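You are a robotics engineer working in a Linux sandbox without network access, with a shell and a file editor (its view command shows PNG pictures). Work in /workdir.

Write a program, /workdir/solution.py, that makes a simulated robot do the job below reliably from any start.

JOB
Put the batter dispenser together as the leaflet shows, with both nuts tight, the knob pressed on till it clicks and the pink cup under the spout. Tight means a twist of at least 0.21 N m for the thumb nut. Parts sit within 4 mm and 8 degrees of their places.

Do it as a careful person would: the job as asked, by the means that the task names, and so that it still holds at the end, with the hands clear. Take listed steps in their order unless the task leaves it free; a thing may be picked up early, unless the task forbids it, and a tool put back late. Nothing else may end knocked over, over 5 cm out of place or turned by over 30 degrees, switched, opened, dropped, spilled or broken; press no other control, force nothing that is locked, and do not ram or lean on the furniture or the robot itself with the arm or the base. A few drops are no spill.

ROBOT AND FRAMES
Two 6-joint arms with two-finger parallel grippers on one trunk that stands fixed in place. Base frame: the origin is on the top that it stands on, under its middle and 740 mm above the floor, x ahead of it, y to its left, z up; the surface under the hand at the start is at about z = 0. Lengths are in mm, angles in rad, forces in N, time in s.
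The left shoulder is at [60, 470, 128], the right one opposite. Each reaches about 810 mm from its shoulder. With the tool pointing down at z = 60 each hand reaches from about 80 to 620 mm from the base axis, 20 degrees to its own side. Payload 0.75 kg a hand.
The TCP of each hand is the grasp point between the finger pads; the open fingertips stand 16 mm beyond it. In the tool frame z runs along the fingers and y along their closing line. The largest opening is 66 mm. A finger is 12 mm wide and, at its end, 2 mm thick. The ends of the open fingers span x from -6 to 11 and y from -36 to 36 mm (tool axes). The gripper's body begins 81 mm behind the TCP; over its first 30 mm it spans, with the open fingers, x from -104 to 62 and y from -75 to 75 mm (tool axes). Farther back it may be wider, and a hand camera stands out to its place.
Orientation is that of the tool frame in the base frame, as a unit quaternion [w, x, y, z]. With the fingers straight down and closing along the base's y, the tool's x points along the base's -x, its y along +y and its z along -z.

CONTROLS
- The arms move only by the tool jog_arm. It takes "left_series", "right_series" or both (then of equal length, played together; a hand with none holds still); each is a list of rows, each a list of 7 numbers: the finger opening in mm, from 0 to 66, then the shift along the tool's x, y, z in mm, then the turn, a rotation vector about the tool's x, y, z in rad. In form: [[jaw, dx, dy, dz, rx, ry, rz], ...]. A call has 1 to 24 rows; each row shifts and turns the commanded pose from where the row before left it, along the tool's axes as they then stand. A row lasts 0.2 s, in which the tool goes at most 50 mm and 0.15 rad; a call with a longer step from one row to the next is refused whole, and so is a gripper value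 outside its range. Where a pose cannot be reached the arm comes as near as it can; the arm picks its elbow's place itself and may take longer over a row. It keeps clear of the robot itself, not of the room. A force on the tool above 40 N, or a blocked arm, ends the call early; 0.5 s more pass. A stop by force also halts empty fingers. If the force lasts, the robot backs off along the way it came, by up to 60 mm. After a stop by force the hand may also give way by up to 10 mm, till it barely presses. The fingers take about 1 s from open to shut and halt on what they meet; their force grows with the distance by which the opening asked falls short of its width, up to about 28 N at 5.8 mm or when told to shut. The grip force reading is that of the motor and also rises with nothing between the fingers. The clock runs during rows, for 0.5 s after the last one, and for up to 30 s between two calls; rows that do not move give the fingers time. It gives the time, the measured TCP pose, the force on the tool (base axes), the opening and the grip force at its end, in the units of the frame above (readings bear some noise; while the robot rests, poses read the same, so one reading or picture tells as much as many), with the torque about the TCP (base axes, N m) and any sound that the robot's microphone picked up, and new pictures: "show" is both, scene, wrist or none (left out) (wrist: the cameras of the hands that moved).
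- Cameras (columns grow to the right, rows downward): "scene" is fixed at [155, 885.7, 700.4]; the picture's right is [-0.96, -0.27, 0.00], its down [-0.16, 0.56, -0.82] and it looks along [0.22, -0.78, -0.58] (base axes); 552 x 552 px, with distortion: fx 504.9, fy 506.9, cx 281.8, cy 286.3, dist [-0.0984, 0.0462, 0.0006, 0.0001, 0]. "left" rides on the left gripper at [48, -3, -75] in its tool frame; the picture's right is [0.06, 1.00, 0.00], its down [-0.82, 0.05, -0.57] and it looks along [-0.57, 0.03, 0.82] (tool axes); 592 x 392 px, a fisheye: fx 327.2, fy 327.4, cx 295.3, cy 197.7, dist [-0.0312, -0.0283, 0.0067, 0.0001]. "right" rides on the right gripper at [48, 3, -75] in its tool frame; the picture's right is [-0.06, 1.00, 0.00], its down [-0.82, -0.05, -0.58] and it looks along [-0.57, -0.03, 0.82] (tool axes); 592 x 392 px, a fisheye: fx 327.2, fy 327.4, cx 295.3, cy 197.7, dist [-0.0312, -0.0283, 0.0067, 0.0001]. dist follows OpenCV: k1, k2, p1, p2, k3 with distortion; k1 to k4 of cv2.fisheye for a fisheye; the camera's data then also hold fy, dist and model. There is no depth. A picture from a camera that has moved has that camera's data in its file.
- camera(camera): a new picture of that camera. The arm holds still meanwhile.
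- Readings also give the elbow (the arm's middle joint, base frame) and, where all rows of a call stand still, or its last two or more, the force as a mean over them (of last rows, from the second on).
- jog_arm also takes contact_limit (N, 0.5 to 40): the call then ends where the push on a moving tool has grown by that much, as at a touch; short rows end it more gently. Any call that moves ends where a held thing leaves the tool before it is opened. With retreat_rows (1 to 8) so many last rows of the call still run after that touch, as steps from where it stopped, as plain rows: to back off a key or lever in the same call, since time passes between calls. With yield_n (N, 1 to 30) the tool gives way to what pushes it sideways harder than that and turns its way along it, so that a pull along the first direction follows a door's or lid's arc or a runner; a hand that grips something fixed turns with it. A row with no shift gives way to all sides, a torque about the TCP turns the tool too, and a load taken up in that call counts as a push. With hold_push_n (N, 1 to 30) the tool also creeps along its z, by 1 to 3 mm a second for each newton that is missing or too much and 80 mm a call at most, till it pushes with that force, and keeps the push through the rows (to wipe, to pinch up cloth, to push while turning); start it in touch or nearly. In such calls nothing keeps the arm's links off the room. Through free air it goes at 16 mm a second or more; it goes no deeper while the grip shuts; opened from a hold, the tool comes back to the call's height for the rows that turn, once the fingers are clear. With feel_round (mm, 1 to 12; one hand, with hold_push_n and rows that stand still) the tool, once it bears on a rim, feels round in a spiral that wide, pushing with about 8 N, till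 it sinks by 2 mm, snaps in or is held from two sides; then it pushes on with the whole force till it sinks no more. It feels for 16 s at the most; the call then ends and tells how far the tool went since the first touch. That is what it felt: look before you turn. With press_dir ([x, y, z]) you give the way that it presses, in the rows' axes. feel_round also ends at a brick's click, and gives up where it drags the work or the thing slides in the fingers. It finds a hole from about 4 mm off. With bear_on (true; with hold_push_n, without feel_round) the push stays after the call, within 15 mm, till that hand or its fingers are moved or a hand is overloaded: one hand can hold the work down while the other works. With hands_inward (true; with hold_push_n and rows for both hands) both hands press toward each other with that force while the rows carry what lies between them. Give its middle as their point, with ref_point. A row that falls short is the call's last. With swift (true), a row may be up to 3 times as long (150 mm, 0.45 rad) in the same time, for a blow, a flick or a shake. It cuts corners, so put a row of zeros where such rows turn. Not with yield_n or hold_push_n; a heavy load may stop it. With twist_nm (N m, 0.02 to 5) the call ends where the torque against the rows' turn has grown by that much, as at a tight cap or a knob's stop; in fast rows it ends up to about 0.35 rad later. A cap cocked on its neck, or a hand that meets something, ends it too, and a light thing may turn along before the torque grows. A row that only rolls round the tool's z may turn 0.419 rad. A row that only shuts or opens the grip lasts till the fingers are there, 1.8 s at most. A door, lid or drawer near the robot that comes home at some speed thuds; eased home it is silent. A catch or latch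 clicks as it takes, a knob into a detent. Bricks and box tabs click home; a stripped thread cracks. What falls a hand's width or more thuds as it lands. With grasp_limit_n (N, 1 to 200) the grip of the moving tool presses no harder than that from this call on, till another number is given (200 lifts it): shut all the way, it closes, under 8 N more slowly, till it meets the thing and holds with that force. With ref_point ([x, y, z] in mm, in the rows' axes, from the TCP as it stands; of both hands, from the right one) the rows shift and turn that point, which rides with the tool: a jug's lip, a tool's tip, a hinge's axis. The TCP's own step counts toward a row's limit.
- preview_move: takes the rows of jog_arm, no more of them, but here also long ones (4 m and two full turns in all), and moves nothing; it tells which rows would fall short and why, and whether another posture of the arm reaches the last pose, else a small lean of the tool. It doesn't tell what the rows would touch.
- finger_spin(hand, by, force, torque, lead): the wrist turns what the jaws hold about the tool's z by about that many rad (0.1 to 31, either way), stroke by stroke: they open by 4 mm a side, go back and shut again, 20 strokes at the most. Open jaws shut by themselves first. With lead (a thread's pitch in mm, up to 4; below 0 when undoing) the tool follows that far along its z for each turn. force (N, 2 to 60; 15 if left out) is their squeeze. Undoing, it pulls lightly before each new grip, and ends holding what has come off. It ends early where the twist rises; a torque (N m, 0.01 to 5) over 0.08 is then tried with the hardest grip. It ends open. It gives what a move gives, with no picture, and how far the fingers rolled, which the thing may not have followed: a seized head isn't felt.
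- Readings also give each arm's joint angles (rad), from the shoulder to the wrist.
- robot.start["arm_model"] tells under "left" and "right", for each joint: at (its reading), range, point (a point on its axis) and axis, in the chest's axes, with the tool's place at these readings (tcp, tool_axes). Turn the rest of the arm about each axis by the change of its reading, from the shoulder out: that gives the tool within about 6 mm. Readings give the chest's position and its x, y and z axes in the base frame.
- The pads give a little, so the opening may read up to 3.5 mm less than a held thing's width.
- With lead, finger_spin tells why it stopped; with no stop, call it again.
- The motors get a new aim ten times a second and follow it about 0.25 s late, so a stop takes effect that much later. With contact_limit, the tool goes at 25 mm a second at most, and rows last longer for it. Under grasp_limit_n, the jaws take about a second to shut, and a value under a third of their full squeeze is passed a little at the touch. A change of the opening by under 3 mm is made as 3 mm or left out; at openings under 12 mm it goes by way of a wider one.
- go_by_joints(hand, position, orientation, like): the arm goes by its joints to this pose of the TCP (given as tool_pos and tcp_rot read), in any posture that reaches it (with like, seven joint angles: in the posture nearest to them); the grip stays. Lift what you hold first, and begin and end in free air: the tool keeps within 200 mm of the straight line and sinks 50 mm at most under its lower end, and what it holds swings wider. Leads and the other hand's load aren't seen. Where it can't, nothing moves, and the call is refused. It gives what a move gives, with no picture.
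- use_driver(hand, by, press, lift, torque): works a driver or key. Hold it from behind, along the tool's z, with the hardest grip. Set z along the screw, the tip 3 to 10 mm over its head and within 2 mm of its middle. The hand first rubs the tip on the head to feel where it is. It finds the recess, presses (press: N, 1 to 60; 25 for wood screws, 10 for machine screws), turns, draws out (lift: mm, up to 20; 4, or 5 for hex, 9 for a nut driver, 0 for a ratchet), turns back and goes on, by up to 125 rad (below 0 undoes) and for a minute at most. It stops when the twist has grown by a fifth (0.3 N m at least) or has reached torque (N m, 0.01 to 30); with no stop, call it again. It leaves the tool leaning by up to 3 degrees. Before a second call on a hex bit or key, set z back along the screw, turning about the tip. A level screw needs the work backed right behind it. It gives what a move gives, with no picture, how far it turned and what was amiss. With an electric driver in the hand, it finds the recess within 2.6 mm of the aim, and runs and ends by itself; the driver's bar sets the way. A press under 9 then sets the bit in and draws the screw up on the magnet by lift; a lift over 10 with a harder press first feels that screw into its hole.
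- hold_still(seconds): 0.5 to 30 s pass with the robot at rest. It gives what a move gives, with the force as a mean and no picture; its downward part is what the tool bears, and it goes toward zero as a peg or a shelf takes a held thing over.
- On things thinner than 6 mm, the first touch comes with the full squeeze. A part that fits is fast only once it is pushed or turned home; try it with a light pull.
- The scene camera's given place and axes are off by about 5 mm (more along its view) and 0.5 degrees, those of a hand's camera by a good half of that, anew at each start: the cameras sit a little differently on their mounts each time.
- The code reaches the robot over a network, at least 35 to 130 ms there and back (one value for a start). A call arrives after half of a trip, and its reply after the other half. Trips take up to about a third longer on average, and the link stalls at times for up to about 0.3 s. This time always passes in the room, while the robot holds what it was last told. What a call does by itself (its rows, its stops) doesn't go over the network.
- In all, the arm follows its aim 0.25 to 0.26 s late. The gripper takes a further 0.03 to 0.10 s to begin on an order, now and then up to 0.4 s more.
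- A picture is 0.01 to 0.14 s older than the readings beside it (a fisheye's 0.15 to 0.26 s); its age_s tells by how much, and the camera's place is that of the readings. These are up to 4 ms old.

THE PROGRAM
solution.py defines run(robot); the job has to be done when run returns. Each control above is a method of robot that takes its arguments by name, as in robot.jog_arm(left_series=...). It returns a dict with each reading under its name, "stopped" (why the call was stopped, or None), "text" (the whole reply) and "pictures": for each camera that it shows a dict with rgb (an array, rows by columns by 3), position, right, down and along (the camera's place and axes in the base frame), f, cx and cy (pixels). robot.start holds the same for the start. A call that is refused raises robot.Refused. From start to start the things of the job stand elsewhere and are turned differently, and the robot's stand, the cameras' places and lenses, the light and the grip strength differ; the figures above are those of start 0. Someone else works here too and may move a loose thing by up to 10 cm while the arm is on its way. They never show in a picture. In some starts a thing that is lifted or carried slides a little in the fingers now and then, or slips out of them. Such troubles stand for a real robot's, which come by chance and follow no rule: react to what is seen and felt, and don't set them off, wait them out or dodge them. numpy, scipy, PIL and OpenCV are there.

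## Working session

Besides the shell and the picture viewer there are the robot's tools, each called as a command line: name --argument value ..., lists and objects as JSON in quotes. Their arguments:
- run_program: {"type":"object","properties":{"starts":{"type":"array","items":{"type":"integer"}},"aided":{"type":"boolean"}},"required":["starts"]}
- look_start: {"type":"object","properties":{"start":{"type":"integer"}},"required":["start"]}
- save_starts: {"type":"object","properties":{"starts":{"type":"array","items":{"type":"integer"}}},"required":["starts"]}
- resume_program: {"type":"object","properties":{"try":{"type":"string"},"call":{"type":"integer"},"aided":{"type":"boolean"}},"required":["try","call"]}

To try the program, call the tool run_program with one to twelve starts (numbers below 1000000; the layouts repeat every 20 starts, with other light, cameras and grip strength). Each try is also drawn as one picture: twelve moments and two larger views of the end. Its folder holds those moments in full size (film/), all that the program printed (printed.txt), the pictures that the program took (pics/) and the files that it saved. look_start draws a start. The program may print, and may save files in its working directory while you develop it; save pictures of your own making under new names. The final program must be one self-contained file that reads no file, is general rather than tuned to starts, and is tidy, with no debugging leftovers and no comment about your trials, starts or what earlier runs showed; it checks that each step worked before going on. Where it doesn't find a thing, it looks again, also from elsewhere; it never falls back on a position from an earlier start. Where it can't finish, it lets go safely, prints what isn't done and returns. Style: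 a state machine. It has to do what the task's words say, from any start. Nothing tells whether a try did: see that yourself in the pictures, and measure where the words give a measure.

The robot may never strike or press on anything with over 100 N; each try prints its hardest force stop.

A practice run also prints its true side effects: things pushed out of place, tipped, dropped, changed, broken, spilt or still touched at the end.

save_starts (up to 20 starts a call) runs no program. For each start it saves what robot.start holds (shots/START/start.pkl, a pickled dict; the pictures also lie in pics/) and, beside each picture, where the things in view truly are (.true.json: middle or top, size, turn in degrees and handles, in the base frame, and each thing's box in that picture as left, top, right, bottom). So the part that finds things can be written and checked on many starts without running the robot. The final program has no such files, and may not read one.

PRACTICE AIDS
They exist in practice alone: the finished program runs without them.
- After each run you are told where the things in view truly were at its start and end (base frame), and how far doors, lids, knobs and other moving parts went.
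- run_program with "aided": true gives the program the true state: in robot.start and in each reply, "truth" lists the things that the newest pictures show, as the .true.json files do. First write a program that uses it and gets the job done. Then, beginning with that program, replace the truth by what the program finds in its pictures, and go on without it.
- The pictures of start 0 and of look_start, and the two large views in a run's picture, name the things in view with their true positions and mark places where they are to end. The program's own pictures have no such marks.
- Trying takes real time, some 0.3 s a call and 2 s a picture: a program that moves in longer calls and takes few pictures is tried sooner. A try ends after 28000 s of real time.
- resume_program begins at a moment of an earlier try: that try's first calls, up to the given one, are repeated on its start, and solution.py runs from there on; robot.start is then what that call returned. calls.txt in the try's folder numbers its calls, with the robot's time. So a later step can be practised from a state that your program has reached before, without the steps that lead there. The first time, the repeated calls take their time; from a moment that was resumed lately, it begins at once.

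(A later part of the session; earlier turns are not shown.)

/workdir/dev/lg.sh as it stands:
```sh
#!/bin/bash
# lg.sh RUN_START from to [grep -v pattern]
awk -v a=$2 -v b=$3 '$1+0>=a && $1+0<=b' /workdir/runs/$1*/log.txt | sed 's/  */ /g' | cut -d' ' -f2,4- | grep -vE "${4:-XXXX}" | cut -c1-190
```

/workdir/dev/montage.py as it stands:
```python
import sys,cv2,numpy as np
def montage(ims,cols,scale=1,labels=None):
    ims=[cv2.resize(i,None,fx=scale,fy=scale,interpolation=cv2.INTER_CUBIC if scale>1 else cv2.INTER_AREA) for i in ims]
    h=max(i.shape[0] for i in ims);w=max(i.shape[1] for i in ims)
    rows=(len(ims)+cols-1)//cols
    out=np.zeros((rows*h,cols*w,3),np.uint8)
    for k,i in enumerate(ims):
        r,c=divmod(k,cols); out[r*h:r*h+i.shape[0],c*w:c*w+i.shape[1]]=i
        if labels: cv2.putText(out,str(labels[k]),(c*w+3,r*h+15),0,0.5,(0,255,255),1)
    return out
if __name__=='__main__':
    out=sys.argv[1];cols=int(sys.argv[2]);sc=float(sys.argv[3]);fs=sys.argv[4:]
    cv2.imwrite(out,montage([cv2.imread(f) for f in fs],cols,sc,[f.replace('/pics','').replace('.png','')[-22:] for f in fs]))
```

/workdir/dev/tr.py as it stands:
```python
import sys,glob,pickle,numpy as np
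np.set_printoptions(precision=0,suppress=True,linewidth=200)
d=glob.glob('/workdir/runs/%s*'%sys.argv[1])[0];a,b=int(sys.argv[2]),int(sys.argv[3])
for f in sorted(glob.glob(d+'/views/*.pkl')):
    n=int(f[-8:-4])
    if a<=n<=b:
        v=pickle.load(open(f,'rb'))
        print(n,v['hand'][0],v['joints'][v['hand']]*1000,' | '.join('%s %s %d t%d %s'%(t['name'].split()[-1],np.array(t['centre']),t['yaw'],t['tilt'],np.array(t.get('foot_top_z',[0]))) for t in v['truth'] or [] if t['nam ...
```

```bash
cd /workdir; dev/lg.sh 037_start145 445 520 '      ' | cut -c1-170 | head -60; python3 dev/tr.py 037_start145 440 520 stand nut | cut -c1-200 | head -40
```

```text
466 <jog_arm> stopped in row 3 (right hand): the held thing left the tool; the commanded pose is now the measured one stopped in row 3 (right hand): the held thing left t
466 TROUBLE a turn was stopped: stopped in row 3 (right hand): the held thing left the tool; the commanded pose is now the measured one
466 STATE recover the second nut tight
468 STATE survey the second nut tight
495 board [316.6 -20.8 -0.1] [ 0. 0. -0.3] deg (np.float64(0.8317162930746069), 2989)
495 follow stand 5 0.23 2351 [29. 16. 21. 14. 19. 36. 29. 17. 27. 18. 22. 27. 15. 34. 0. 21. 0. 27. 13. 18. 6. 9. 28. 28. 38. 15. 15. 39. 17. 32. 28. 23. 17. 28. 21. 30. 
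495 follow stand 24 0.43 2484 [ 47. 25. 42. 36. 43. 51. 46. 42. 30. 54. 62. 41. 47. 67. 0. 74. 0. 32. 66. 70. 58. 51. 80. 70. 61. 65. 53. 23. 0. 69. 64. 65. 50. 39. 49. 7
495 stand bonus 0.03 support 0.63 3884 [300.8 -34.6 108.6] tilt 0
495 stand bonus 0.03 support 0.38 3900 [295.5 -35.9 106.3] tilt 4
495 stand bonus 0.03 support 0.44 3918 [300.7 -34.7 99.8] tilt 1
495 stand bonus 0.03 support 0.59 3885 [300.5 -33.7 107.4] tilt 0
495 stand bonus 0.03 support 0.51 3883 [300.7 -34.1 105.8] tilt 1
500 nut bonus 0.00 support 0.10 203 [173.6 384.6 9. ] tilt 1
500 nut bonus 0.00 support 0.11 246 [162. 392.8 20.5] tilt 57
500 nut bonus 0.00 support 0.11 254 [159.2 392.8 26.2] tilt 101
500 nut bonus 0.00 support 0.09 294 [175.4 380.8 25.4] tilt 52
500 nut bonus 0.00 support 0.14 267 [194.8 385.4 27.8] tilt 141
500 nut bonus 0.00 support 0.10 245 [176.5 376.7 21.9] tilt 2
500 nut bonus 0.00 support 0.10 203 [173.6 384.6 9. ] tilt 1
505 nut bonus 0.00 support 0.25 161 [476.1 97. 20.4] tilt 3
505 nut bonus 0.00 support 0.24 182 [478.5 97.8 23.7] tilt 56
505 nut bonus 0.00 support 0.24 170 [476. 96.3 26.7] tilt 73
505 nut bonus 0.00 support 0.20 230 [480.1 92. 28.8] tilt 87
505 nut bonus 0.00 support 0.33 132 [458. 91.1 20.5] tilt 47
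505 nut bonus 0.00 support 0.25 161 [476.1 97. 20.4] tilt 3
505 STATE next_step the second nut tight
505 STATE search_guide the second nut tight
509 nut bonus 0.00 support 0.79 222 [ 286. -129.2 188.3] tilt 2
509 nut bonus 0.00 support 0.72 240 [ 285.9 -129.2 188.8] tilt 2
509 nut bonus 0.00 support 0.29 250 [ 285.8 -129.1 195.1] tilt 4
509 nut bonus 0.00 support 0.37 246 [ 286.6 -128.5 199.6] tilt 1
509 nut bonus 0.00 support 0.30 250 [ 287.2 -127.6 204.4] tilt 2
509 nut bonus 0.00 support 0.31 259 [ 286.8 -127.7 208.4] tilt 3
509 STATE assess the second nut tight
509 STATE return_to_nut the second nut tight
512 follow nut 5 0.76 139 [76.]
516 follow nut 5 0.7 161 [70.]
516 follow nut 24 0.7 161 [70.]
471 l [  483.  -586.  1885.    24.  1869. -1119.] stand [301. -36. 103.] -99 t0 [ 12. 193.] | nut [ 286. -130.  188.] -3 t0 [180. 197.] | nut [315.  58. 188.] -170 t0 [180. 197.]
473 l [1237.  -30. 1410.   16. 1789.  681.] stand [301. -36. 103.] -99 t0 [ 12. 193.] | nut [ 286. -130.  188.] -3 t0 [180. 197.] | nut [315.  58. 188.] -170 t0 [180. 197.]
475 l [ 905.  391.  805.   34. 1973. -348.] stand [301. -36. 103.] -99 t0 [ 12. 193.] | nut [ 286. -130.  188.] -3 t0 [180. 197.] | nut [315.  58. 188.] -170 t0 [180. 197.]
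477 l [ 722. -130. 1504.   26. 1792.  869.] stand [301. -36. 103.] -99 t0 [ 12. 193.] | nut [ 286. -130.  188.] -3 t0 [180. 197.] | nut [315.  58. 188.] -170 t0 [180. 197.]
479 l [ 474.  164. 1164.   39. 1847. -424.] stand [301. -36. 103.] -99 t0 [ 12. 193.] | nut [ 286. -130.  188.] -3 t0 [180. 197.]
481 l [  142.   239.  1065.    29.  1873. -1542.] stand [301. -36. 103.] -99 t0 [ 12. 193.] | nut [ 286. -130.  188.] -3 t0 [180. 197.] | nut [315.  58. 188.] -170 t0 [180. 197.]
484 r [  520.  -591.  1892.   -48.  1827. -1065.] stand [301. -36. 103.] -99 t0 [ 12. 193.] | nut [ 286. -130.  188.] -3 t0 [180. 197.] | nut [315.  58. 188.] -170 t0 [180. 197.]
486 r [1286.  -45. 1432.  -54. 1747.  746.] stand [301. -36. 103.] -99 t0 [ 12. 193.] | nut [ 286. -130.  188.] -3 t0 [180. 197.] | nut [315.  58. 188.] -170 t0 [180. 197.]
488 r [ 944.  407.  799.  -47. 1925. -296.] stand [301. -36. 103.] -99 t0 [ 12. 193.] | nut [ 286. -130.  188.] -3 t0 [180. 197.] | nut [315.  58. 188.] -170 t0 [180. 197.]
490 r [ 753. -143. 1530.  -36. 1731.  914.] stand [301. -36. 103.] -99 t0 [ 12. 193.] | nut [ 286. -130.  188.] -3 t0 [180. 197.] | nut [315.  58. 188.] -170 t0 [180. 197.]
492 r [ 523.  166. 1170.  -45. 1800. -361.] stand [301. -36. 103.] -99 t0 [ 12. 193.] | nut [ 286. -130.  188.] -3 t0 [180. 197.] | nut [315.  58. 188.] -170 t0 [180. 197.]
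494 r [  189.   244.  1049.   -32.  1842. -1485.] stand [301. -36. 103.] -99 t0 [ 12. 193.] | nut [ 286. -130.  188.] -3 t0 [180. 197.] | nut [315.  58. 188.] -170 t0 [180. 197.]
497 l [  -87.  -152.  2424.   274.  1247. -2698.] stand [301. -36. 103.] -99 t0 [ 12. 193.] | nut [ 286. -130.  188.] -3 t0 [180. 197.] | nut [315.  58. 188.] -170 t0 [180. 197.]
500 l [ 922. -253. 2397.  -66. 1183. 2682.] stand [301. -36. 103.] -99 t0 [ 12. 193.] | nut [ 286. -130.  188.] -3 t0 [180. 197.] | nut [315.  58. 188.] -170 t0 [180. 197.]
503 l [ 605.  305. 1761.  284.  752. -643.] stand [301. -36. 103.] -99 t0 [ 12. 193.] | nut [ 286. -130.  188.] -3 t0 [180. 197.] | nut [315.  58. 188.] -170 t0 [180. 197.]
505 r [  721.   935.   562.   298.  1441. -1055.] stand [301. -36. 103.] -99 t0 [ 12. 193.] | nut [ 286. -130.  188.] -3 t0 [180. 197.]
507 r [ 991. -347. 1958.  -21. 1104.  -86.] stand [301. -36. 103.] -99 t0 [ 12. 193.] | nut [ 286. -130.  188.] -3 t0 [180. 197.] | nut [315.  58. 188.] -170 t0 [180. 197.]
509 r [1400.  167. 1401. -453. 1630. 1715.] stand [301. -36. 103.] -99 t0 [ 12. 193.] | nut [ 286. -130.  188.] -3 t0 [180. 197.] | nut [315.  58. 188.] -170 t0 [180. 197.]
512 r [1013.  159. 1329.  -47. 1616. -157.] stand [301. -36. 103.] -99 t0 [ 12. 193.] | nut [ 286. -130.  188.] -3 t0 [180. 197.] | nut [315.  58. 188.] -170 t0 [180. 197.]
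516 r [1016.  152. 1409.  -57. 1537. -157.] stand [301. -36. 103.] -99 t0 [ 12. 193.] | nut [ 286. -130.  188.] -3 t0 [180. 197.] | nut [315.  58. 188.] -170 t0 [180. 197.]
```

```bash
cd /workdir; dev/lg.sh 037_start154 500 605 'XXXX' | cut -c1-170 | head -90; python3 dev/tr.py 037_start154 500 605 spring rod | cut -c1-200 | head -60
```

```text
500 lower h 73.5 push 0.1 off [0.3 1.4] [2.1 5.7 2.2]
501 lower h 60.5 push 0.2 off [ 1.4 -0.3] [-0.7 -1.5 0.4]
502 lower h 47.2 push 0.6 off [2.1 0.1] [ 0. -1.4 1.1]
503 lower h 32.8 push 0.0 off [1. 1.2] [2.6 5.5 0.9]
504 lower h 21.4 push 0.1 off [0.1 1.2] [ 0.7 -1.2 0.8]
505 lower h 12.1 push 0.1 off [-0.3 0.6] [ 0. -0.9 0.9]
506 lower h 10.1 push 2.5 off [-0.2 0.5] [-0.9 -1.9 1.7]
507 lower h 9.3 push 5.6 off [0.1 1.9] [-2.1 -2.3 4.9]
508 lower h 8.9 push 8.1 off [0.2 2. ] [-0.9 -2.1 7.5]
510 follow rod 5 0.73 191 [ 75. 69. 82. 84. 100. 96.]
510 follow rod 24 0.7 189 [ 70. 70. 82. 84. 100. 96.]
510 in hand [122.3 -0.7 120.6] [141.1 -58.8 -57.9] deg
510 seating [1.3 9.2 2.6]
510 STATE release the rod in the funnel
512 STATE check the rod in the funnel
514 TRUTH dispenser stand [282.0, -22.0, 103.0] -90.0 0 [12.0, 193.0]
514 TRUTH valve rod [282.0, -21.0, 177.0] -64.0 1 [84.0, 270.0]
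514 follow rod 5 0.72 190 [ 69. 76. 82. 86. 100. 95.]
514 follow rod 24 0.73 191 [ 73. 72. 82. 85. 100. 96.]
514 check rod 0.71 [ 0.3 -0.1 0.6]
514 STATE step_done the rod in the funnel
514 STATE next_step the rod in the funnel
518 spring bonus 0.00 support 0.68 160 [410.8 16.3 26.7] tilt 1
518 spring bonus 0.00 support 0.64 163 [410.7 16.9 27.5] tilt 3
518 spring bonus 0.00 support 0.54 158 [409. 6.5 21.8] tilt 73
518 spring bonus 0.00 support 0.49 156 [409.1 5.2 22. ] tilt 104
518 spring bonus 0.00 support 0.49 159 [407.3 21.7 18.8] tilt 76
518 spring bonus 0.00 support 0.75 159 [410.8 16.5 25.9] tilt 1
518 spring bonus 0.00 support 0.74 160 [410.8 17. 26.1] tilt 3
518 STATE assess the spring over the rod
518 STATE choose_grasp the spring over the rod
518 plan left 0.45 pitch 30 None
518 STATE pick the spring over the rod
521 follow spring 5 0.69 134 [69.]
521 follow spring 24 0.77 132 [77.]
524 follow spring 5 0.63 158 [63.]
524 follow spring 24 0.65 158 [65.]
528 grip opening 14.0
530 follow spring 5 0.52 100 [52.]
530 follow spring 24 0.69 105 [69.]
530 in hand [ 9.3 0.7 23.2] [-110.5 -110.9 30.4] deg
530 STATE approach the spring over the rod
534 follow spring 5 0.55 145 [60. 42. 84. 83.]
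534 follow spring 24 0.49 151 [52. 39. 84. 82.]
534 in hand [ 9. 0.7 23.9] [-110.1 -110.5 30.8] deg
536 lined up [ 0.4 0.2 -0. ] [0.2 0.1 0. ] deg
538 follow spring 5 0.54 136 [60. 36. 93. 90.]
538 follow spring 24 0.35 150 [28. 57. 90. 88.]
538 in hand [ 8.8 0.7 24.2] [-110.2 -110.7 31. ] deg
543 lined up [-0.6 0.5 0.2] [ 0.6 -0.5 -0.1] deg
543 STATE insert the spring over the rod
543 lower h 64.2 push 0.0 off [-0. 0.] [ 2.1 -7.5 3. ]
544 lower h 61.6 push 0.0 off [ 0.1 -0.6] [-1.4 2.8 -1.6]
545 lower h 59.6 push 0.5 off [ 0.6 -1.2] [ 1.4 -3.8 6.7]
546 lower h 59.6 push 4.1 off [ 0.4 -1. ] [ 0.8 -2. 8.7]
547 lower h 59.4 push 0.4 off [-1.4 1.6] [ 2.9 -8. 5.5]
548 lower h 59.8 push 1.0 off [-0.3 0.2] [-2.6 5.7 1.6]
549 lower h 59.4 push 3.7 off [0.3 0.1] [-1.7 4. 4.4]
550 lower h 59.7 push 5.1 off [ 0.7 -0.6] [0.1 1.8 7.8]
552 follow spring 5 0.61 137 [60. 64. 82. 74.]
552 follow spring 24 0.53 142 [50. 59. 82. 75.]
552 in hand [ 8.9 0.7 24.2] [-110.2 -110.8 31.2] deg
552 seating [ 1. 81.7 0.8]
552 TROUBLE the spring does not go on
552 STATE recover the spring over the rod
556 spring bonus 0.00 support 0.41 114 [285.1 -24.9 298.3] tilt 59
556 spring bonus 0.00 support 0.41 127 [284.5 -23.8 296.7] tilt 44
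556 spring bonus 0.00 support 0.62 136 [283.5 -23. 295.8] tilt 35
556 spring bonus 0.00 support 0.50 115 [283.8 -23.5 295.2] tilt 20
556 spring bonus 0.00 support 0.41 134 [283.9 -22.5 294.4] tilt 8
556 spring bonus 0.00 support 0.57 143 [282.8 -21.4 293.7] tilt 4
556 spring bonus 0.00 support 0.53 159 [283.4 -21.1 296.2] tilt 15
556 spring bonus 0.00 support 0.38 141 [282.7 -20.3 297.5] tilt 26
556 spring bonus 0.00 support 0.47 145 [281.9 -18. 295.9] tilt 41
556 spring bonus 0.00 support 0.40 163 [280.8 -17.4 296. ] tilt 49
556 spring bonus 0.00 support 0.40 204 [280.4 -17.4 296.1] tilt 61
556 spring bonus 0.00 support 0.33 159 [283.9 -21.8 296.7] tilt 19
556 spring bonus 0.00 support 0.48 151 [283.2 -21.7 295.6] tilt 8
556 spring bonus 0.00 support 0.48 137 [281.1 -21.8 295.9] tilt 10
556 spring bonus 0.00 support 0.44 172 [281.2 -22.6 293.2] tilt 18
556 STATE try_again the spring over the rod
556 STATE put_down the spring over the rod
559 follow spring 5 0.6 113 [ 60. 100.]
559 follow spring 24 0.61 115 [ 61. 100.]
561 lower h 5.2 push -0.3 off [-0.1 0.8] [-5.5 7.2 0. ]
562 lower h 2.0 push -0.0 off [ 0.1 -0.5] [-3.8 6.7 0.3]
563 lower h -1.0 push -0.0 off [ 0. -0.9] [-6.2 7.5 0. ]
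564 lower h -1.2 push 2.5 off [ 0.3 -1.2] [ 1.6 -1.1 9.9]
565 lower h -1.3 push 5.4 off [ 0.3 -1.7] [ 3.3 -3.6 12.6]
567 STATE survey the spring over the rod
509 r [1129.   61. 1534.  -83.  821.  126.] rod [284. -18. 186.] -63 t4 [ 92. 279.]
510 l [1270.  -78. 1597. -178. 1102.  215.] rod [284. -18. 186.] -63 t4 [ 92. 279.]
513 r [1133.  -34. 1547.  -83.  904.  125.] rod [282. -21. 177.] -64 t1 [ 84. 270.]
514 l [1271.  -78. 1597. -178. 1102.  215.] rod [282. -21. 177.] -64 t1 [ 84. 270.]
516 l [  666.   483.  1458.   393.  1026. -1297.] rod [282. -21. 177.] -64 t1 [ 84. 270.]
518 r [  586.   759.   868.   399.  1516. -1529.] rod [282. -21. 177.] -64 t1 [ 84. 270.]
521 l [  771.   525.  1418.   444.   865. -1084.] rod [282. -21. 177.] -64 t1 [ 84. 270.]
524 l [  790.   590.  1381.   449.   840. -1087.] rod [282. -21. 177.] -64 t1 [ 84. 270.]
530 l [  807.   592.  1315.   417.   899. -1029.] rod [282. -21. 177.] -64 t1 [ 84. 270.] | spring [411.  18.  62.] 103 t1 [48. 76.]
533 l [1181.  319.  936.  -95. 1349.  104.] rod [282. -21. 177.] -64 t1 [ 84. 270.] | spring [282. -17. 306.] 134 t1 [292. 320.]
534 r [1181. -360. 1869. -112.  888.  169.] rod [282. -21. 177.] -64 t1 [ 84. 270.] | spring [282. -17. 306.] 134 t1 [292. 320.]
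537 l [1177.  290. 1027.  -84. 1284.   99.] rod [282. -21. 177.] -64 t1 [ 84. 270.] | spring [281. -15. 293.] 134 t1 [279. 307.]
538 r [1182. -359. 1870. -112.  888.  169.] rod [282. -21. 177.] -64 t1 [ 84. 270.] | spring [281. -15. 293.] 134 t1 [279. 307.]
551 l [1179.  294. 1047.  -85. 1271.  101.] rod [283. -22. 177.] -64 t1 [ 84. 270.] | spring [280. -16. 284.] 134 t1 [270. 298.]
552 r [1184. -355. 1873. -112.  886.  170.] rod [283. -22. 177.] -64 t1 [ 84. 270.] | spring [280. -16. 284.] 134 t1 [270. 298.]
555 l [1180.  340.  925.  -85. 1374.   97.] rod [283. -22. 177.] -64 t1 [ 84. 270.] | spring [281. -17. 297.] 134 t2 [282. 311.]
556 r [1466. -237. 1714. -569. 1125.  885.] rod [283. -22. 177.] -64 t1 [ 84. 270.] | spring [281. -17. 297.] 134 t2 [282. 311.]
559 l [ 883.  883.  676.   77. 1543. 1640.] rod [283. -22. 177.] -64 t1 [ 84. 270.] | spring [410.  12.  71.] -118 t37 [54. 87.]
571 l [  534.  -601.  1904.   -46.  1819. -1075.] rod [283. -22. 177.] -64 t1 [ 84. 270.]
573 l [1261.  -36. 1415.  -47. 1759.  702.] rod [283. -22. 177.] -64 t1 [ 84. 270.]
575 l [ 943.  386.  834.  -42. 1914. -305.] rod [283. -22. 177.] -64 t1 [ 84. 270.]
577 l [ 762. -138. 1518.  -37. 1754.  901.] rod [283. -22. 177.] -64 t1 [ 84. 270.]
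579 l [ 508.  159. 1168.  -39. 1814. -395.] rod [283. -22. 177.] -64 t1 [ 84. 270.]
581 l [  186.   219.  1085.   -40.  1829. -1503.] rod [283. -22. 177.] -64 t1 [ 84. 270.]
584 r [  462.  -586.  1892.   -12.  1845. -1102.] rod [283. -22. 177.] -64 t1 [ 84. 270.]
586 r [1264.  -70. 1432.  -15. 1783.  740.] rod [283. -22. 177.] -64 t1 [ 84. 270.]
588 r [ 925.  401.  798.    1. 1950. -292.] rod [283. -22. 177.] -64 t1 [ 84. 270.]
590 r [ 720. -121. 1500.   -4. 1775.  900.] rod [283. -22. 177.] -64 t1 [ 84. 270.]
592 r [ 496.  175. 1135.   -1. 1838. -366.] rod [283. -22. 177.] -64 t1 [ 84. 270.]
594 r [  168.   258.  1026.    -4.  1875. -1477.] rod [283. -22. 177.] -64 t1 [ 84. 270.]
597 l [ 671.  202. 1801.  311.  859. -961.] rod [283. -22. 177.] -64 t1 [ 84. 270.]
599 r [  738.   836.   596.   147.  1685. -1341.] rod [283. -22. 177.] -64 t1 [ 84. 270.]
603 l [1327. -125. 1514.  -62. 1742.  577.] rod [283. -22. 177.] -64 t1 [ 84. 270.]
605 l [ 959.  258. 1023.  -37. 1857. -492.] rod [283. -22. 177.] -64 t1 [ 84. 270.]
```

```bash
cd /workdir; ls runs/037_start154/dbg | awk -F_ '$1+0>=530 && $1+0<=556' | tr '\n' ' '; cat dev/dbg.py; python3 dev/dbg.py 037_start154 534 552
```

```text
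import sys,glob,cv2
sys.path.insert(0,'/workdir/dev')
from montage import montage
d=glob.glob('/workdir/runs/%s*'%sys.argv[1])[0];a,b=int(sys.argv[2]),int(sys.argv[3]);sc=float(sys.argv[4]) if len(sys.argv)>4 else 0.9
fs=[f for f in sorted(glob.glob(d+'/dbg/*.jpg')) if a<=int(f[-8:-4])<=b][:15]
cv2.imwrite('/workdir/view/a.jpg',montage([cv2.imread(f) for f in fs],min(len(fs),5),sc));print(len(fs))
12
```

View /workdir/view/a.jpg

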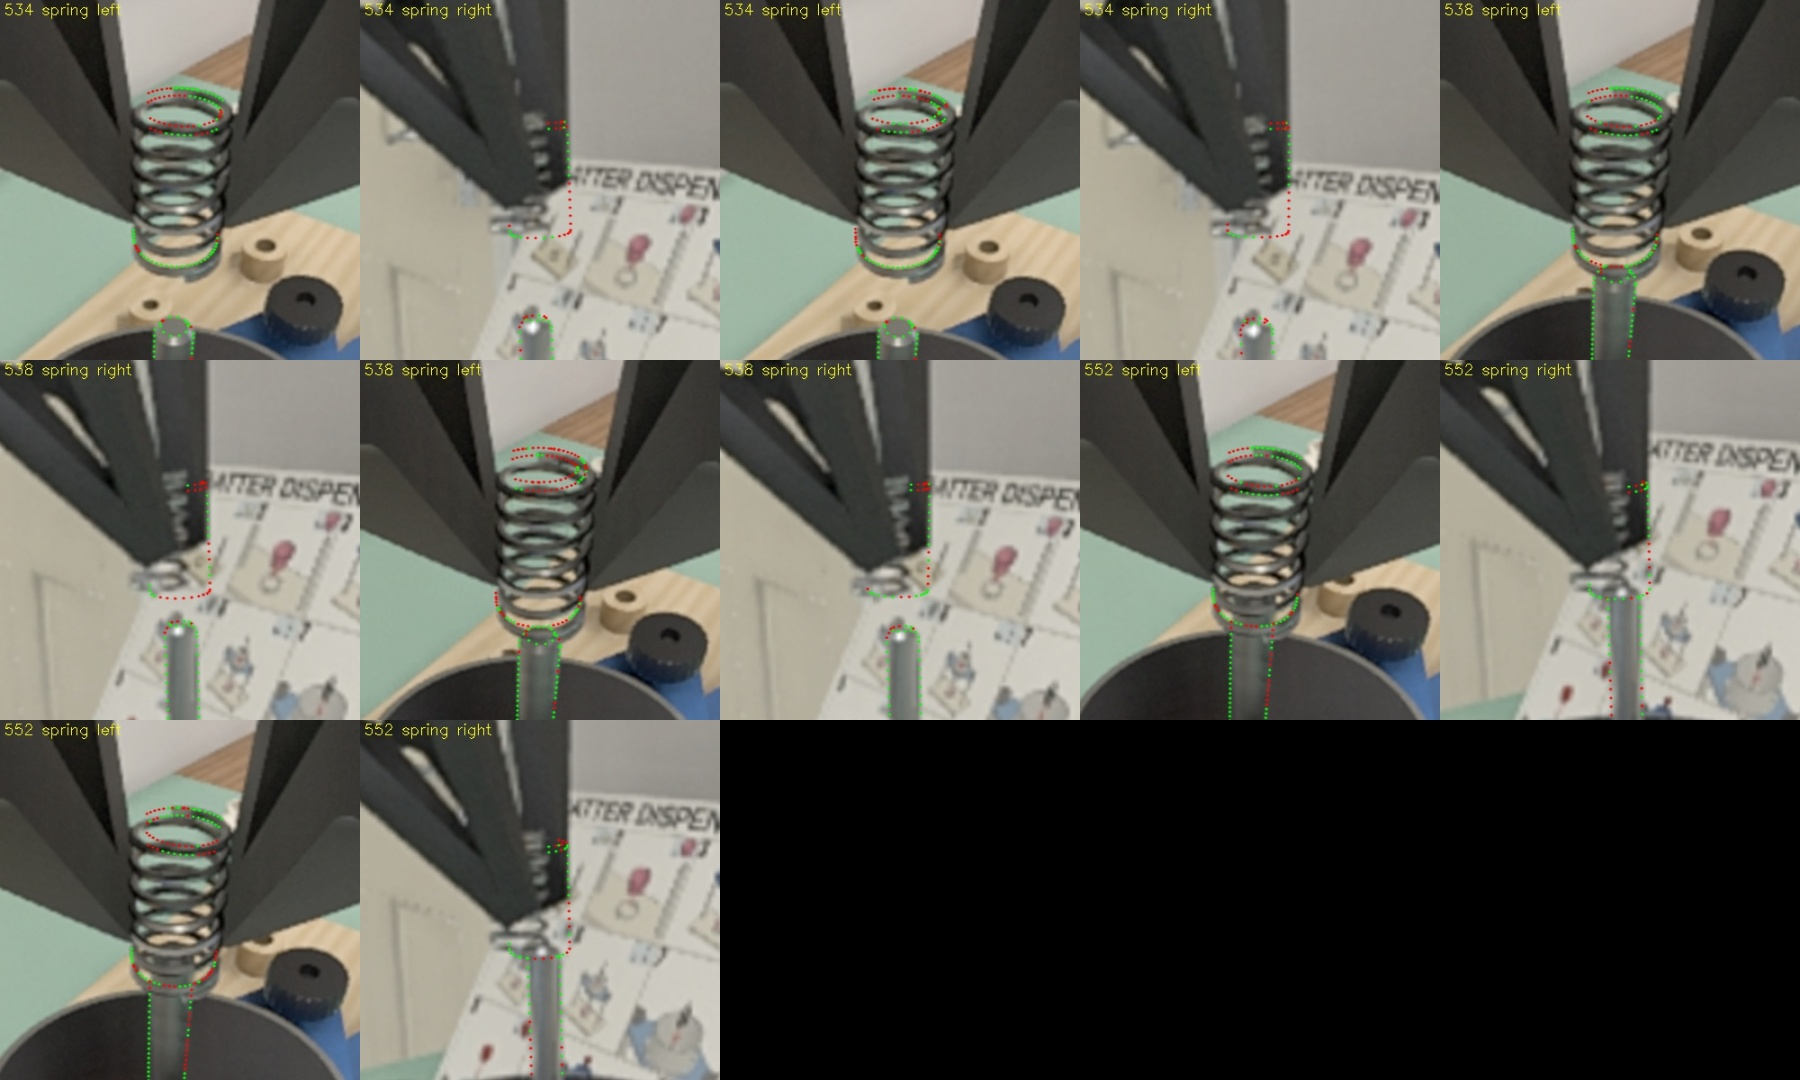

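```bash
cd /workdir; cat /tmp/sp.py; cat dev/ld.py; sed -n 1,180p src/20_shapes.py
```

```text
exec(open('/workdir/dev/ld.py').read())
import glob
core.log=lambda *a:None
core.debug_views=lambda *a:None
def traces(run):
    out=[]
    with open('/workdir/runs/%s/trace.pkl'%run,'rb') as f:
        while True:
            try: out.append(pickle.load(f))
            except EOFError: return out
def case(run):
    st=sorted(glob.glob('/workdir/runs/%s/states/*.pkl'%run));out=[]
    for i,g in enumerate(st):
        if g.endswith('_pick.pkl'):
            j,name,n=load_job(g)
            if j.part.name=='spring' and j.rest is None and st[i+1].endswith('approach.pkl') and st[i+2].endswith('insert.pkl'):
                return g,n,int(os.path.basename(st[i+1])[:4]),int(os.path.basename(st[i+2])[:4])
def ring(radius,wire,height):
    a=np.arange(9)*np.pi/4
    return Lathe(np.c_[radius+wire*np.cos(a),height+wire*np.sin(a)],soft=range(9))
def model(R,w,z0,z1,r): return [ring(R,w,z0),ring(R,w,z1),Lathe([(r,z0+.5),(r,z1-1.5)])]
def replay(run,near,far):
    if not os.path.exists('/workdir/runs/%s/trace.pkl'%run): return
    c=case(run)
    if not c: return
    g,a,b,e=c;j,_,_=load_job(g);fix_job(j);part,hand=j.part,j.plan.hand;part.grip=j.plan.grip
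    part.solids=model(*MODEL)
    V=load_views(j.rig,'/workdir/runs/'+run,a+1,e)
    T=traces(run)
    for v in V[:2]:
        j.world.loosen(hand,hand.UNREST);j.follow([v],[part],spread(1,.3,.003,.005),spread(8,.5,.005,.05))
    q=[t for t in T if t['hand']==hand.name and t['load'] is None and V[1].n<t['n']<V[2].n][-1]['q']
    frame=inverse(hand.tool(q))@part.frame
    j.world.put(part,shifted(frame,-Y*(frame@j.plan.hold)[1,3]),spread(.5,.5,.01,.01),hand)
    f0=part.frame
    s=[j.follow([V[2]],[part],near,far)];res=[]
    rest=V[3:]
    for k in range(0,len(rest)-1,2):
        vs=rest[k:k+2]
        for v in vs: j.world.loosen(v.owner,hand.UNREST)
        j.shake_assembly(.7)
        s.append(j.follow(vs,[part]+j.mates(),near,far))
        tr={t['name'].split()[-1]:t for v in vs for t in v.truth}
        if 'spring' in tr and 'rod' in tr:
            at=part.pose_at(vs[0].joints);rod=j.named['rod']
            est=place(at,part.middle)-place(rod.frame,rod.middle);true=np.array(tr['spring']['centre'])-tr['rod']['centre']
            side=hand.tool(vs[0].joints[hand])[:3,1];fw=np.cross(side,Z)
            d=est-true;res.append((d@fw,d@side,d[2]))
    print(run,'pitch %2.0f'%(angle_between(j.plan.hold[:3,2],-Z)/DEG),'sup',(np.array(s)*100).round(),'moved',local(f0,part.frame[:3,3]),'err',np.array(res).ravel(),flush=True)
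    return res
_m=View.match
GL=[True]
def match(s,p,n,search,glint): return _m(s,p,n,search,glint and GL[0])
View.match=match
_e=World.edge_terms
OWN=[1.]
def edge_terms(s,view,parts,reach,search):
    rows=[]
    for p in parts:
        for sl,mo,mi,w in _e(s,view,[p],reach,search):
            if p.name=='spring' and p.holder is view.owner:
                if OWN[0]>=0: w=w*OWN[0]
                else:
                    c=place(p.pose_at(view.joints),p.middle);ray=unit(c-view.eye);sl=sl-np.outer(sl[:,:3]@ray,np.r_[ray,np.cross(c,ray)])
            rows.append((sl,mo,mi,w))
    return rows
World.edge_terms=edge_terms
if __name__=='__main__':
    OWN[0]=float(sys.argv[4])
    GL[0]=int(sys.argv[3])
    runs=[os.path.basename(r) for p in ('030','031','032','033','034','036') for r in sorted(glob.glob('/workdir/runs/%s_*'%p))]
    mode=sys.argv[1];MODEL=eval(sys.argv[2]);OPQ=len(sys.argv)>3
    near,far=dict(old=(spread(1,1,.03,.01),spread(4,4,.15,.05)),tight=(spread(.2,.5,.005,.005),None),mid=(spread(1,1,.01,.005),None),none=(spread(0,0,0),None))[mode]
    core.SEEN=0.2 if mode!='old' else core.SEEN
    R=[r for run in runs for r in replay(run,near,far) or []]
    print(sys.argv[1:],'%.2f %.2f'%(np.mean(R,0)[0],np.std(R,0)[0]),np.mean(R,0),np.std(R,0),np.sort(np.array(R)[1::2,0]))
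import sys,glob,os,pickle
sys.path.insert(0,'/workdir/dev');os.chdir('/tmp')
import core
from core import *
core.log=lambda *a:print(*a)
def ld(run,n):
    f=sorted(glob.glob('/workdir/runs/%s*/states/%s*'%(run,n)))[-1];job,name,_=load_job(f);fix_job(job)
    return job
def big(j,v,parts,c,s=5,H=270):
    im=cv2.resize((255*(v.rgb[...,::-1]/255.)**0.55).astype(np.uint8),None,fx=s,fy=s,interpolation=cv2.INTER_CUBIC)
    for q in parts:
        P,uv,n=j.world.visible(v,q)
        if len(P):
            r,g=v.edges(uv,n,1);ok=(abs(r)<0.9)&(g>3)
            for u,o in zip((uv+.5)*s-.5,ok): cv2.circle(im,tuple(int(x) for x in np.round(u*16)),20,(0,255,0) if o else (0,0,255),-1,cv2.LINE_AA,4)
    x,y=(np.clip(v.project(c),0,[591,391])*s).astype(int);pad=cv2.copyMakeBorder(im,H,H,H,H,0)
    return pad[y:y+2*H,x:x+2*H][::-1,::-1]
# --------------------------------------------------------------------------- shapes
# A solid gives its outline as seen from an eye (points and tangents), tells which
# points it hides from that eye, and gives points on its skin for collision checks.

def arc(centre, radius, step, start=0.0, end=2 * np.pi):
    count = max(int(radius * (end - start) / step), int(1 + 1.5 * (end - start)))
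    angle = start + (np.arange(count) + 0.5) * (end - start) / count
    out = np.c_[np.cos(angle), np.sin(angle), 0 * angle]
    return np.array(centre) + radius * out, np.c_[-out[:, 1], out[:, 0], 0 * angle], out


def line(a, b, step):
    a, b = np.array(a, float), np.array(b, float)
    count = int(norm(b - a) / step + 0.7)
    share = (np.arange(count) + 0.5) / max(count, 1)
    return a + share[:, None] * (b - a), np.tile(unit(b - a), (count, 1))


def joined(pieces):
    pieces = [(np.zeros((0, 3)), np.zeros((0, 3)))] + [piece[:2] for piece in pieces]
    return tuple(np.vstack(column) for column in zip(*pieces))


class Lathe:
    """Solid of revolution; the profile (radius, height) has the material on its left. Its soft corners show no crease."""

    def __init__(self, profile, at=(0, 0, 0), soft=()):
        self.profile, self.at, self.soft = np.array(profile, float), np.array(at, float), soft
        along = unit(np.diff(self.profile, axis=0))
        self.normals = np.c_[along[:, 1], -along[:, 0]]

    def outline(self, eye, step):
        eye, pieces = eye - self.at, []
        for i, (radius, height) in enumerate(self.profile[:-1]):
            before, after = self.normals[i - 1], self.normals[i]
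            if radius > 0:
                points, tangents, out = arc((0, 0, height), radius, step)
                sight = unit(eye - points)
                a, b = [(sight * out).sum(1) * n[0] + sight[:, 2] * n[1] for n in (before, after)]
                convex = before[0] * after[1] > before[1] * after[0]
                crease = (np.minimum(a, b) > 0.05) & (before @ after < 0.8) & (i not in self.soft)
                keep = crease | (convex & (np.minimum(a, b) <= 0.05) & (np.maximum(a, b) > 0))
                pieces.append((points[keep], tangents[keep]))
            if after[0] > 0.05:
                cosine = (radius - after[1] / after[0] * (eye[2] - height)) / (norm(eye[:2]) + 1e-9)
                for side in (-1, 1) if abs(cosine) < 1 else ():
                    angle = np.arctan2(eye[1], eye[0]) + side * np.arccos(cosine)
                    ends = [(r * np.cos(angle), r * np.sin(angle), h) for r, h in self.profile[i:i + 2]]
                    pieces.append(line(*ends, step))
        points, tangents = joined(pieces)
        return points + self.at, tangents

    def hides(self, points, eye):
        hit = np.zeros(len(points), bool)
        way, far, points = unit(eye - points), norm(eye - points)[:, None], points - self.at
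        first, span = self.profile[:-1] - 0.08 * self.normals, np.diff(self.profile, axis=0)
        nr, nz = self.normals.T
        k, m = (first * self.normals).sum(1) - nz * points[:, 2:], -nz * way[:, 2:]
        a = nr ** 2 * (way[:, :2] ** 2).sum(1)[:, None] - m * m + 1e-12
        b = nr ** 2 * (points[:, :2] * way[:, :2]).sum(1)[:, None] - k * m
        c = nr ** 2 * (points[:, :2] ** 2).sum(1)[:, None] - k * k
        for sign in (-1, 1):
            t = (-b + sign * np.sqrt(np.maximum(b * b - a * c, 0))) / a
            r = np.hypot(points[:, :1] + t * way[:, :1], points[:, 1:2] + t * way[:, 1:2]) - first[:, 0]
            h = points[:, 2:] + t * way[:, 2:] - first[:, 1]
            share = (r * span[:, 0] + h * span[:, 1]) / (span ** 2).sum(1)
            hit |= ((t > 0.4) & (t < far) & (share >= 0) & (share <= 1) & (abs(r * nr + h * nz) < 0.05)).any(1)
        return hit

    def skin(self, step):
        rings = [a + (b - a) * share for a, b in zip(self.profile, self.profile[1:])
                 for share in np.arange(0, 1, 1 / np.ceil(norm(b - a) / step))]
        return np.vstack([arc((0, 0, height), radius, step)[0] for radius, height in rings]) + self.at


class Slab:
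    """Box with rounded edges."""

    def __init__(self, half, at, radius=0.1):
        self.half, self.at, self.radius = np.array(half, float), np.array(at, float), radius

    def outline(self, eye, step):
        pieces, core = [], self.half - self.radius
        for i, signs in itertools.product(range(3), ([0, 1, 1], [0, -1, 1], [0, 1, -1], [0, -1, -1])):
            axis, signs = np.eye(3)[i], np.roll(signs, i)
            middle = self.at + core * signs
            sight = (eye - middle) * (1 - axis)
            for side in (-1, 1):
                out = unit(unit(sight) * self.radius / norm(sight) + side * np.cross(axis, unit(sight)))
                if (out * signs >= 0).all():
                    edge = middle + self.radius * out
                    pieces.append(line(edge - axis * core[i], edge + axis * core[i], 1.5 * step))
        return joined(pieces)

    def hides(self, points, eye):
        way, half = eye - points + 1e-9, self.half - 0.35 * self.radius - 0.1
        a, b = (self.at - half - points) / way, (self.at + half - points) / way
        return np.maximum(np.minimum(a, b).max(1), 0) < np.minimum(np.maximum(a, b).min(1), 1)

    def skin(self, step):
        axes = [np.linspace(-h, h, int(2 * h / step) + 2) for h in self.half]
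        grid = np.stack(np.meshgrid(*axes), -1).reshape(-1, 3)
        return grid[(abs(grid) > self.half - 1e-6).any(1)] + self.at


class Lozenge:
    """Flat plate stretched round a big circle and two small ones, each with a hole."""

    def __init__(self, big, small, span, hole, eyelet, thickness):
        self.big, self.small, self.span, self.hole, self.eyelet = big, small, span, hole, eyelet
        self.thickness, self.flank = thickness, np.arccos((big - small) / span)

    def rims(self, step):
        a, pieces = self.flank, []
        out = np.array([np.cos(a), np.sin(a), 0])
        for side in (-1, 1):
            for mirror in ([side, 1, 1], [side, -1, 1]):
                points, tangents = line(self.big * out * mirror, (self.small * out + self.span * X) * mirror, step)
                pieces.append((points, tangents, np.tile(out * mirror, (len(points), 1))))
            half = np.pi * (side < 0)
            pieces.append(arc((side * self.span, 0, 0), self.small, step, half - a, half + a))
            pieces.append(arc((0, 0, 0), self.big, step, half + a, half + np.pi - a))
        for x, radius in ((0, self.hole), (self.span, self.eyelet), (-self.span, self.eyelet)):
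            points, tangents, out = arc((x, 0, 0), radius, step)
            pieces.append((points, tangents, -out))
        return [np.vstack(column) for column in zip(*pieces)]

    def outline(self, eye, step):
        points, tangents, out = self.rims(step)
        wall = ((eye - points) * out).sum(1) > 0
        faces = ((self.thickness, wall | (eye[2] > self.thickness)), (0, wall | (eye[2] < 0)))
        return joined([(points[keep] + height * Z, tangents[keep]) for height, keep in faces])

    def covers(self, x, y):
        x, y = abs(x), abs(y)
        share = np.clip((x - y / np.tan(self.flank)) / self.span, 0, 1)
        within = np.hypot(x - share * self.span, y) < self.big + (self.small - self.big) * share - 0.2
        return within & (np.hypot(x, y) > self.hole + 0.2) & (np.hypot(x - self.span, y) > self.eyelet + 0.2)

    def hides(self, points, eye):
        way = eye - points + 1e-9
        t = (np.linspace(0.05, self.thickness - 0.05, 3) - points[:, 2:]) / way[:, 2:]
        return (self.covers(points[:, :1] + t * way[:, :1], points[:, 1:2] + t * way[:, 1:2]) & (t > 0) & (t < 1)).any(1)

    def skin(self, step):
        grid = Slab((self.span + self.small, self.big, 0.1), (0, 0, 0)).skin(2 * step)
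        flat = np.vstack([self.rims(step)[0], grid[self.covers(grid[:, 0], grid[:, 1]) & (grid[:, 2] > 0)]])
        return np.vstack([flat, flat + self.thickness * Z])


class Hull:
    """Convex solid round some corners; it hides and obstructs, but its outline is not looked for."""

    def __init__(self, corners):
        hull = ConvexHull(np.array(corners, float))
        self.corners = hull.points[hull.vertices]
        self.planes = np.unique(hull.equations.round(4), axis=0)
        self.middle = (self.corners.min(0) + self.corners.max(0)) / 2
        self.reach = norm(self.corners - self.middle).max()

    @classmethod
    def box(cls, xs, ys, zs):
        return cls(list(itertools.product(xs, ys, zs)))

    def outline(self, eye, step):
        return joined([])

    def gap(self, points):
        return (points @ self.planes[:, :3].T + self.planes[:, 3]).max(-1)

    def hides(self, points, eye, margin=0.0):
        a = points @ self.planes[:, :3].T + self.planes[:, 3] - margin
        b = self.planes[:, :3] @ eye + self.planes[:, 3] - margin
        t = a / (a - b + 1e-9)
        return np.where(a > b, t, 0).max(1).clip(0) < np.where(a > b, 1, t).min(1).clip(None, 1)

    def skin(self, step):
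        return np.vstack([self.corners] + [line(a, b, step)[0] for a, b in itertools.combinations(self.corners, 2)])
```

```bash
cd /workdir; cat src/50_view.py; for d in runs/03[4-7]_start*; do echo $d $(ls $d/states | grep -c . ) $(grep -c "STATE insert the spring" $d/log.txt) $(grep -c "spring does not go on" $d/log.txt); done; du -sh runs; df -h . | tail -1
```

```text
# ------------------------------------------------------------------------- pictures

COARSE = 5


def sample(image, pixels):
    flat = np.asarray(pixels, np.float32).reshape(-1, 2)
    padded = np.vstack([flat, np.zeros((256 - len(flat) % 256, 2), np.float32)]).reshape(-1, 256, 2)
    out = cv2.remap(image, padded, None, cv2.INTER_LINEAR, borderMode=cv2.BORDER_REPLICATE)
    return out.reshape(padded.size // 2, -1)[:len(flat)].reshape(pixels.shape[:-1] + image.shape[2:])


def structure(image, blur):
    """The direction of the edges at each pixel, at twice its angle, and their energy."""
    gx, gy = [np.atleast_3d(cv2.Sobel(image, cv2.CV_32F, i, 1 - i, scale=1 / 8)) for i in (1, 0)]
    return cv2.GaussianBlur(np.dstack([(gx * gx - gy * gy).sum(2), 2 * (gx * gy).sum(2), (gx * gx + gy * gy).sum(2)]), (0, 0), blur)


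def camera_pose(picture):
    u, _, v = np.linalg.svd(np.c_[picture["right"], picture["down"], picture["along"]])
    return pose(picture["position"], u @ v)


class View:
    """One picture of a hand's camera, with the postures and openings of the arms, and a small shake of its own."""

    def __init__(self, picture, owner, joints, openings):
        self.owner, self.joints, self.openings = owner, joints, openings
        self.rgb, self.distortion, self.shake = np.asarray(picture["rgb"]), np.array(picture["dist"], float), np.eye(4)
        self.focal, self.centre = np.array([picture["f"], picture["fy"]]), np.array([picture["cx"], picture["cy"]])
        self.image = cv2.GaussianBlur(16 * np.sqrt(self.rgb.astype(np.float32) + 8), (0, 0), 0.7)
        self.free = np.zeros(self.rgb.shape[:2], np.float32)
        self.free[3:-3, 3:-3] = 1
        self.locate()
        self.mask_fingers()

    def locate(self):
        self.pose = self.owner.tool(self.joints[self.owner]) @ self.owner.mount @ self.shake
        self.eye = self.pose[:3, 3]

    def mask_fingers(self):
        rows, columns = np.indices(self.free.shape)
        hidden = (np.hypot(columns - self.centre[0], rows - self.centre[1]) > 0.95 * self.focal[0]).astype(np.uint8)
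        for hull in finger_hulls(round(self.openings[self.owner])):
            points = local(self.owner.mount, hull.skin(4))
            points = points[points[:, 2] > 0.3 * norm(points)]
            if len(points) > 2:
                cv2.fillConvexPoly(hidden, cv2.convexHull(self.pixels(points).round().astype(np.int32)), 1)
        self.free *= 1 - cv2.dilate(hidden, np.ones((7, 7), np.uint8))

    def pixels(self, points):
        k, radius = self.distortion, norm(points[..., :2]) + 1e-9
        angle = np.minimum(np.arctan2(radius, points[..., 2]), 1.5)
        s = angle * angle
        gain = angle * (1 + s * (k[0] + s * (k[1] + s * (k[2] + s * k[3])))) / radius
        return points[..., :2] * gain[..., None] * self.focal + self.centre

    def project(self, points):
        return self.pixels(local(self.pose, points))

    def normals(self, points, tangents):
        pixels = self.project(points)
        along = unit(self.project(points + 0.1 * tangents) - pixels)
        return pixels, np.stack([along[..., 1], -along[..., 0]], -1)

    def slopes(self, points, normals):
        """Pixels along the normals for each motion of the points about the origin."""
        moved = self.project(points[:, None] + 0.01 * np.eye(3)) - self.project(points)[:, None]
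        gain = (moved * normals[:, None]).sum(2) / 0.01
        return np.c_[gain, np.cross(points, gain)]

    def tints(self):
        """A mask, 0 to 255, for each colour of the scene; the table's green sets the white balance."""
        logs = np.log(cv2.GaussianBlur(self.rgb.astype(np.float32), (0, 0), 0.8) + 4)
        warm, cool = logs[..., 0] - logs[..., 1], logs[..., 2] - logs[..., 1]
        level = logs.max(2) - np.percentile(logs.max(2)[self.free > 0], 70)
        table = (warm < -0.1) & (abs(cool + 0.13) < 0.15) & (level > -0.6)
        if table.sum() > 3000:
            warm, cool = warm - np.median(warm[table]) - 0.22, cool - np.median(cool[table]) - 0.13
        lit, yellow = level > -0.85, warm - cool
        timber = lit & (yellow > 0.28) & (warm < 0.4)
        limit = 0.6 * np.median(yellow[timber]) if timber.sum() > 3000 else 0.26
        neutral = (yellow < limit) & (yellow > -0.25) & (warm > -0.11) & (warm < 0.25)
        masks = dict(green=lit & (warm < -0.13) & (cool < 0.02), wood=lit & (yellow > limit) & (warm < 0.4) & (cool < -0.12),
                     pale=neutral & (level > -0.45), steel=neutral, black=~lit & (abs(warm) < 0.3) & (abs(yellow) < 0.3),
                     blue=(level > -1.2) & (yellow < -0.35), red=(warm > 0.45) & (cool < 0.12 * warm) & (cool > -0.3 * warm),
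                     pink=(warm > 0.3) & (cool > 0.1 * warm))
        tensor = structure(logs.mean(2, keepdims=True), 1.5)
        masks["glint"] = np.clip(np.sqrt((tensor[..., 2] - norm(tensor[..., :2])).clip(0) / 2) / 0.02 - 0.6, 0, 1)
        return {name: (255 * mask * self.free).astype(np.uint8) for name, mask in masks.items()}

    def shores(self):
        """A picture whose only edges lie between wood and table."""
        green, wood = [cv2.distanceTransform((cv2.blur(self.tints[name], (5, 5)) < 178).astype(np.uint8), cv2.DIST_L2, 3)
                       for name in ("green", "wood")]
        return np.clip(green - wood, -3, 3)[..., None] * 10

    def edges(self, pixels, normals, reach):
        """Distance along each normal to the likeliest edge, and that edge's strength."""
        image = self.image if reach < COARSE else self.shores
        span = int(np.ceil(2 * reach)) + 2
        steps = np.arange(-span, span + 0.1, 0.5)
        across = pixels[:, None] + steps[:, None] * normals[:, None]
        along = (normals[:, ::-1] * [-1, 1])[:, None]
        profile = sum(sample(image, across + k * along) for k in (-1, 0, 1)) / 3
        strength, steps = norm(profile[:, 2:] - profile[:, :-2]), steps[2:-2]
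        a, b, c = strength[:, :-2], strength[:, 1:-1], strength[:, 2:]
        merit = np.where((b > a) & (b >= c), b / (b + 10) * np.exp(-0.5 * (steps / reach) ** 2), 0)
        best = (np.arange(len(pixels)), merit.argmax(1))
        a, b, c = a[best], b[best], c[best]
        return steps[best[1]] + 0.25 * (a - c) / np.minimum(a - 2 * b + c, -1e-6), np.where(merit[best] > 0, b, 0)

    @functools.lru_cache(30)
    def grain(self, blur, glint):
        tensor = structure(cv2.GaussianBlur(self.tints["glint"].astype(np.float32), (0, 0), 2) / 6.4 if glint else self.image, 0.7)
        return cv2.GaussianBlur(tensor[..., :2] / (tensor[..., 2:] + 25) * self.free[..., None], (0, 0), blur)

    def agreement(self, pixels, normals, blur, glint=False):
        """How well the picture's edges near the pixels lie across the normals, -1 to 1."""
        grain = sample(self.grain(blur, glint), pixels)
        nx, ny = normals[..., 0], normals[..., 1]
        return grain[..., 0] * (nx * nx - ny * ny) + grain[..., 1] * 2 * nx * ny

    def match(self, pixels, normals, search, glint):
        """Slides an outline over the picture, whole if the search is wide, else side by side: distances and weights."""
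        steps = np.linspace(-search, search, 25 if search > 8 else 17)
        shifts = np.stack(np.meshgrid(steps, steps), -1).reshape(-1, 2)
        merits = self.agreement(pixels + shifts[:, None], normals, 1.5 if search > 8 else 0.5, glint)
        out = pixels - pixels.mean(0)
        sides = (np.arctan2(out[:, 1], out[:, 0]) * 3 / np.pi + 3).astype(int) * (search <= 8 and len(pixels) > 90)
        miss, weight = np.zeros((2, len(pixels)))
        for side in np.unique(sides):
            merit = merits[:, sides == side].mean(1) * (1 - 0.1 * (norm(shifts) / search) ** 2)
            miss[sides == side] = normals[sides == side] @ shifts[merit.argmax()]
            weight[sides == side] = 0.1 * max(merit.max() - 0.15, 0)
        return miss, weight


runs/034_start101 26 0 0
runs/034_start102 21 0 0
runs/034_start104 148 1 0
runs/034_start108 136 0 0
runs/034_start109 21 0 0
runs/034_start112 80 0 0
runs/034_start113 21 0 0
runs/034_start119 163 1 0
runs/035_start112 1 0 0
runs/036_start121 146 1 0
runs/036_start122 138 3 3
runs/036_start127 139 1 0
runs/036_start128 151 1 0
runs/036_start129 139 1 0
runs/036_start132 131 1 0
runs/036_start133 146 1 0
runs/036_start139 132 1 1
runs/037_start140 145 1 0
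runs/037_start143 132 1 0
runs/037_start144 151 2 1
runs/037_start145 144 1 0
runs/037_start146 144 1 0
runs/037_start150 78 0 0
runs/037_start151 75 0 0
runs/037_start154 135 1 1
8.2G	runs
/dev/vda        252G  9.7G   72G  12% /
```

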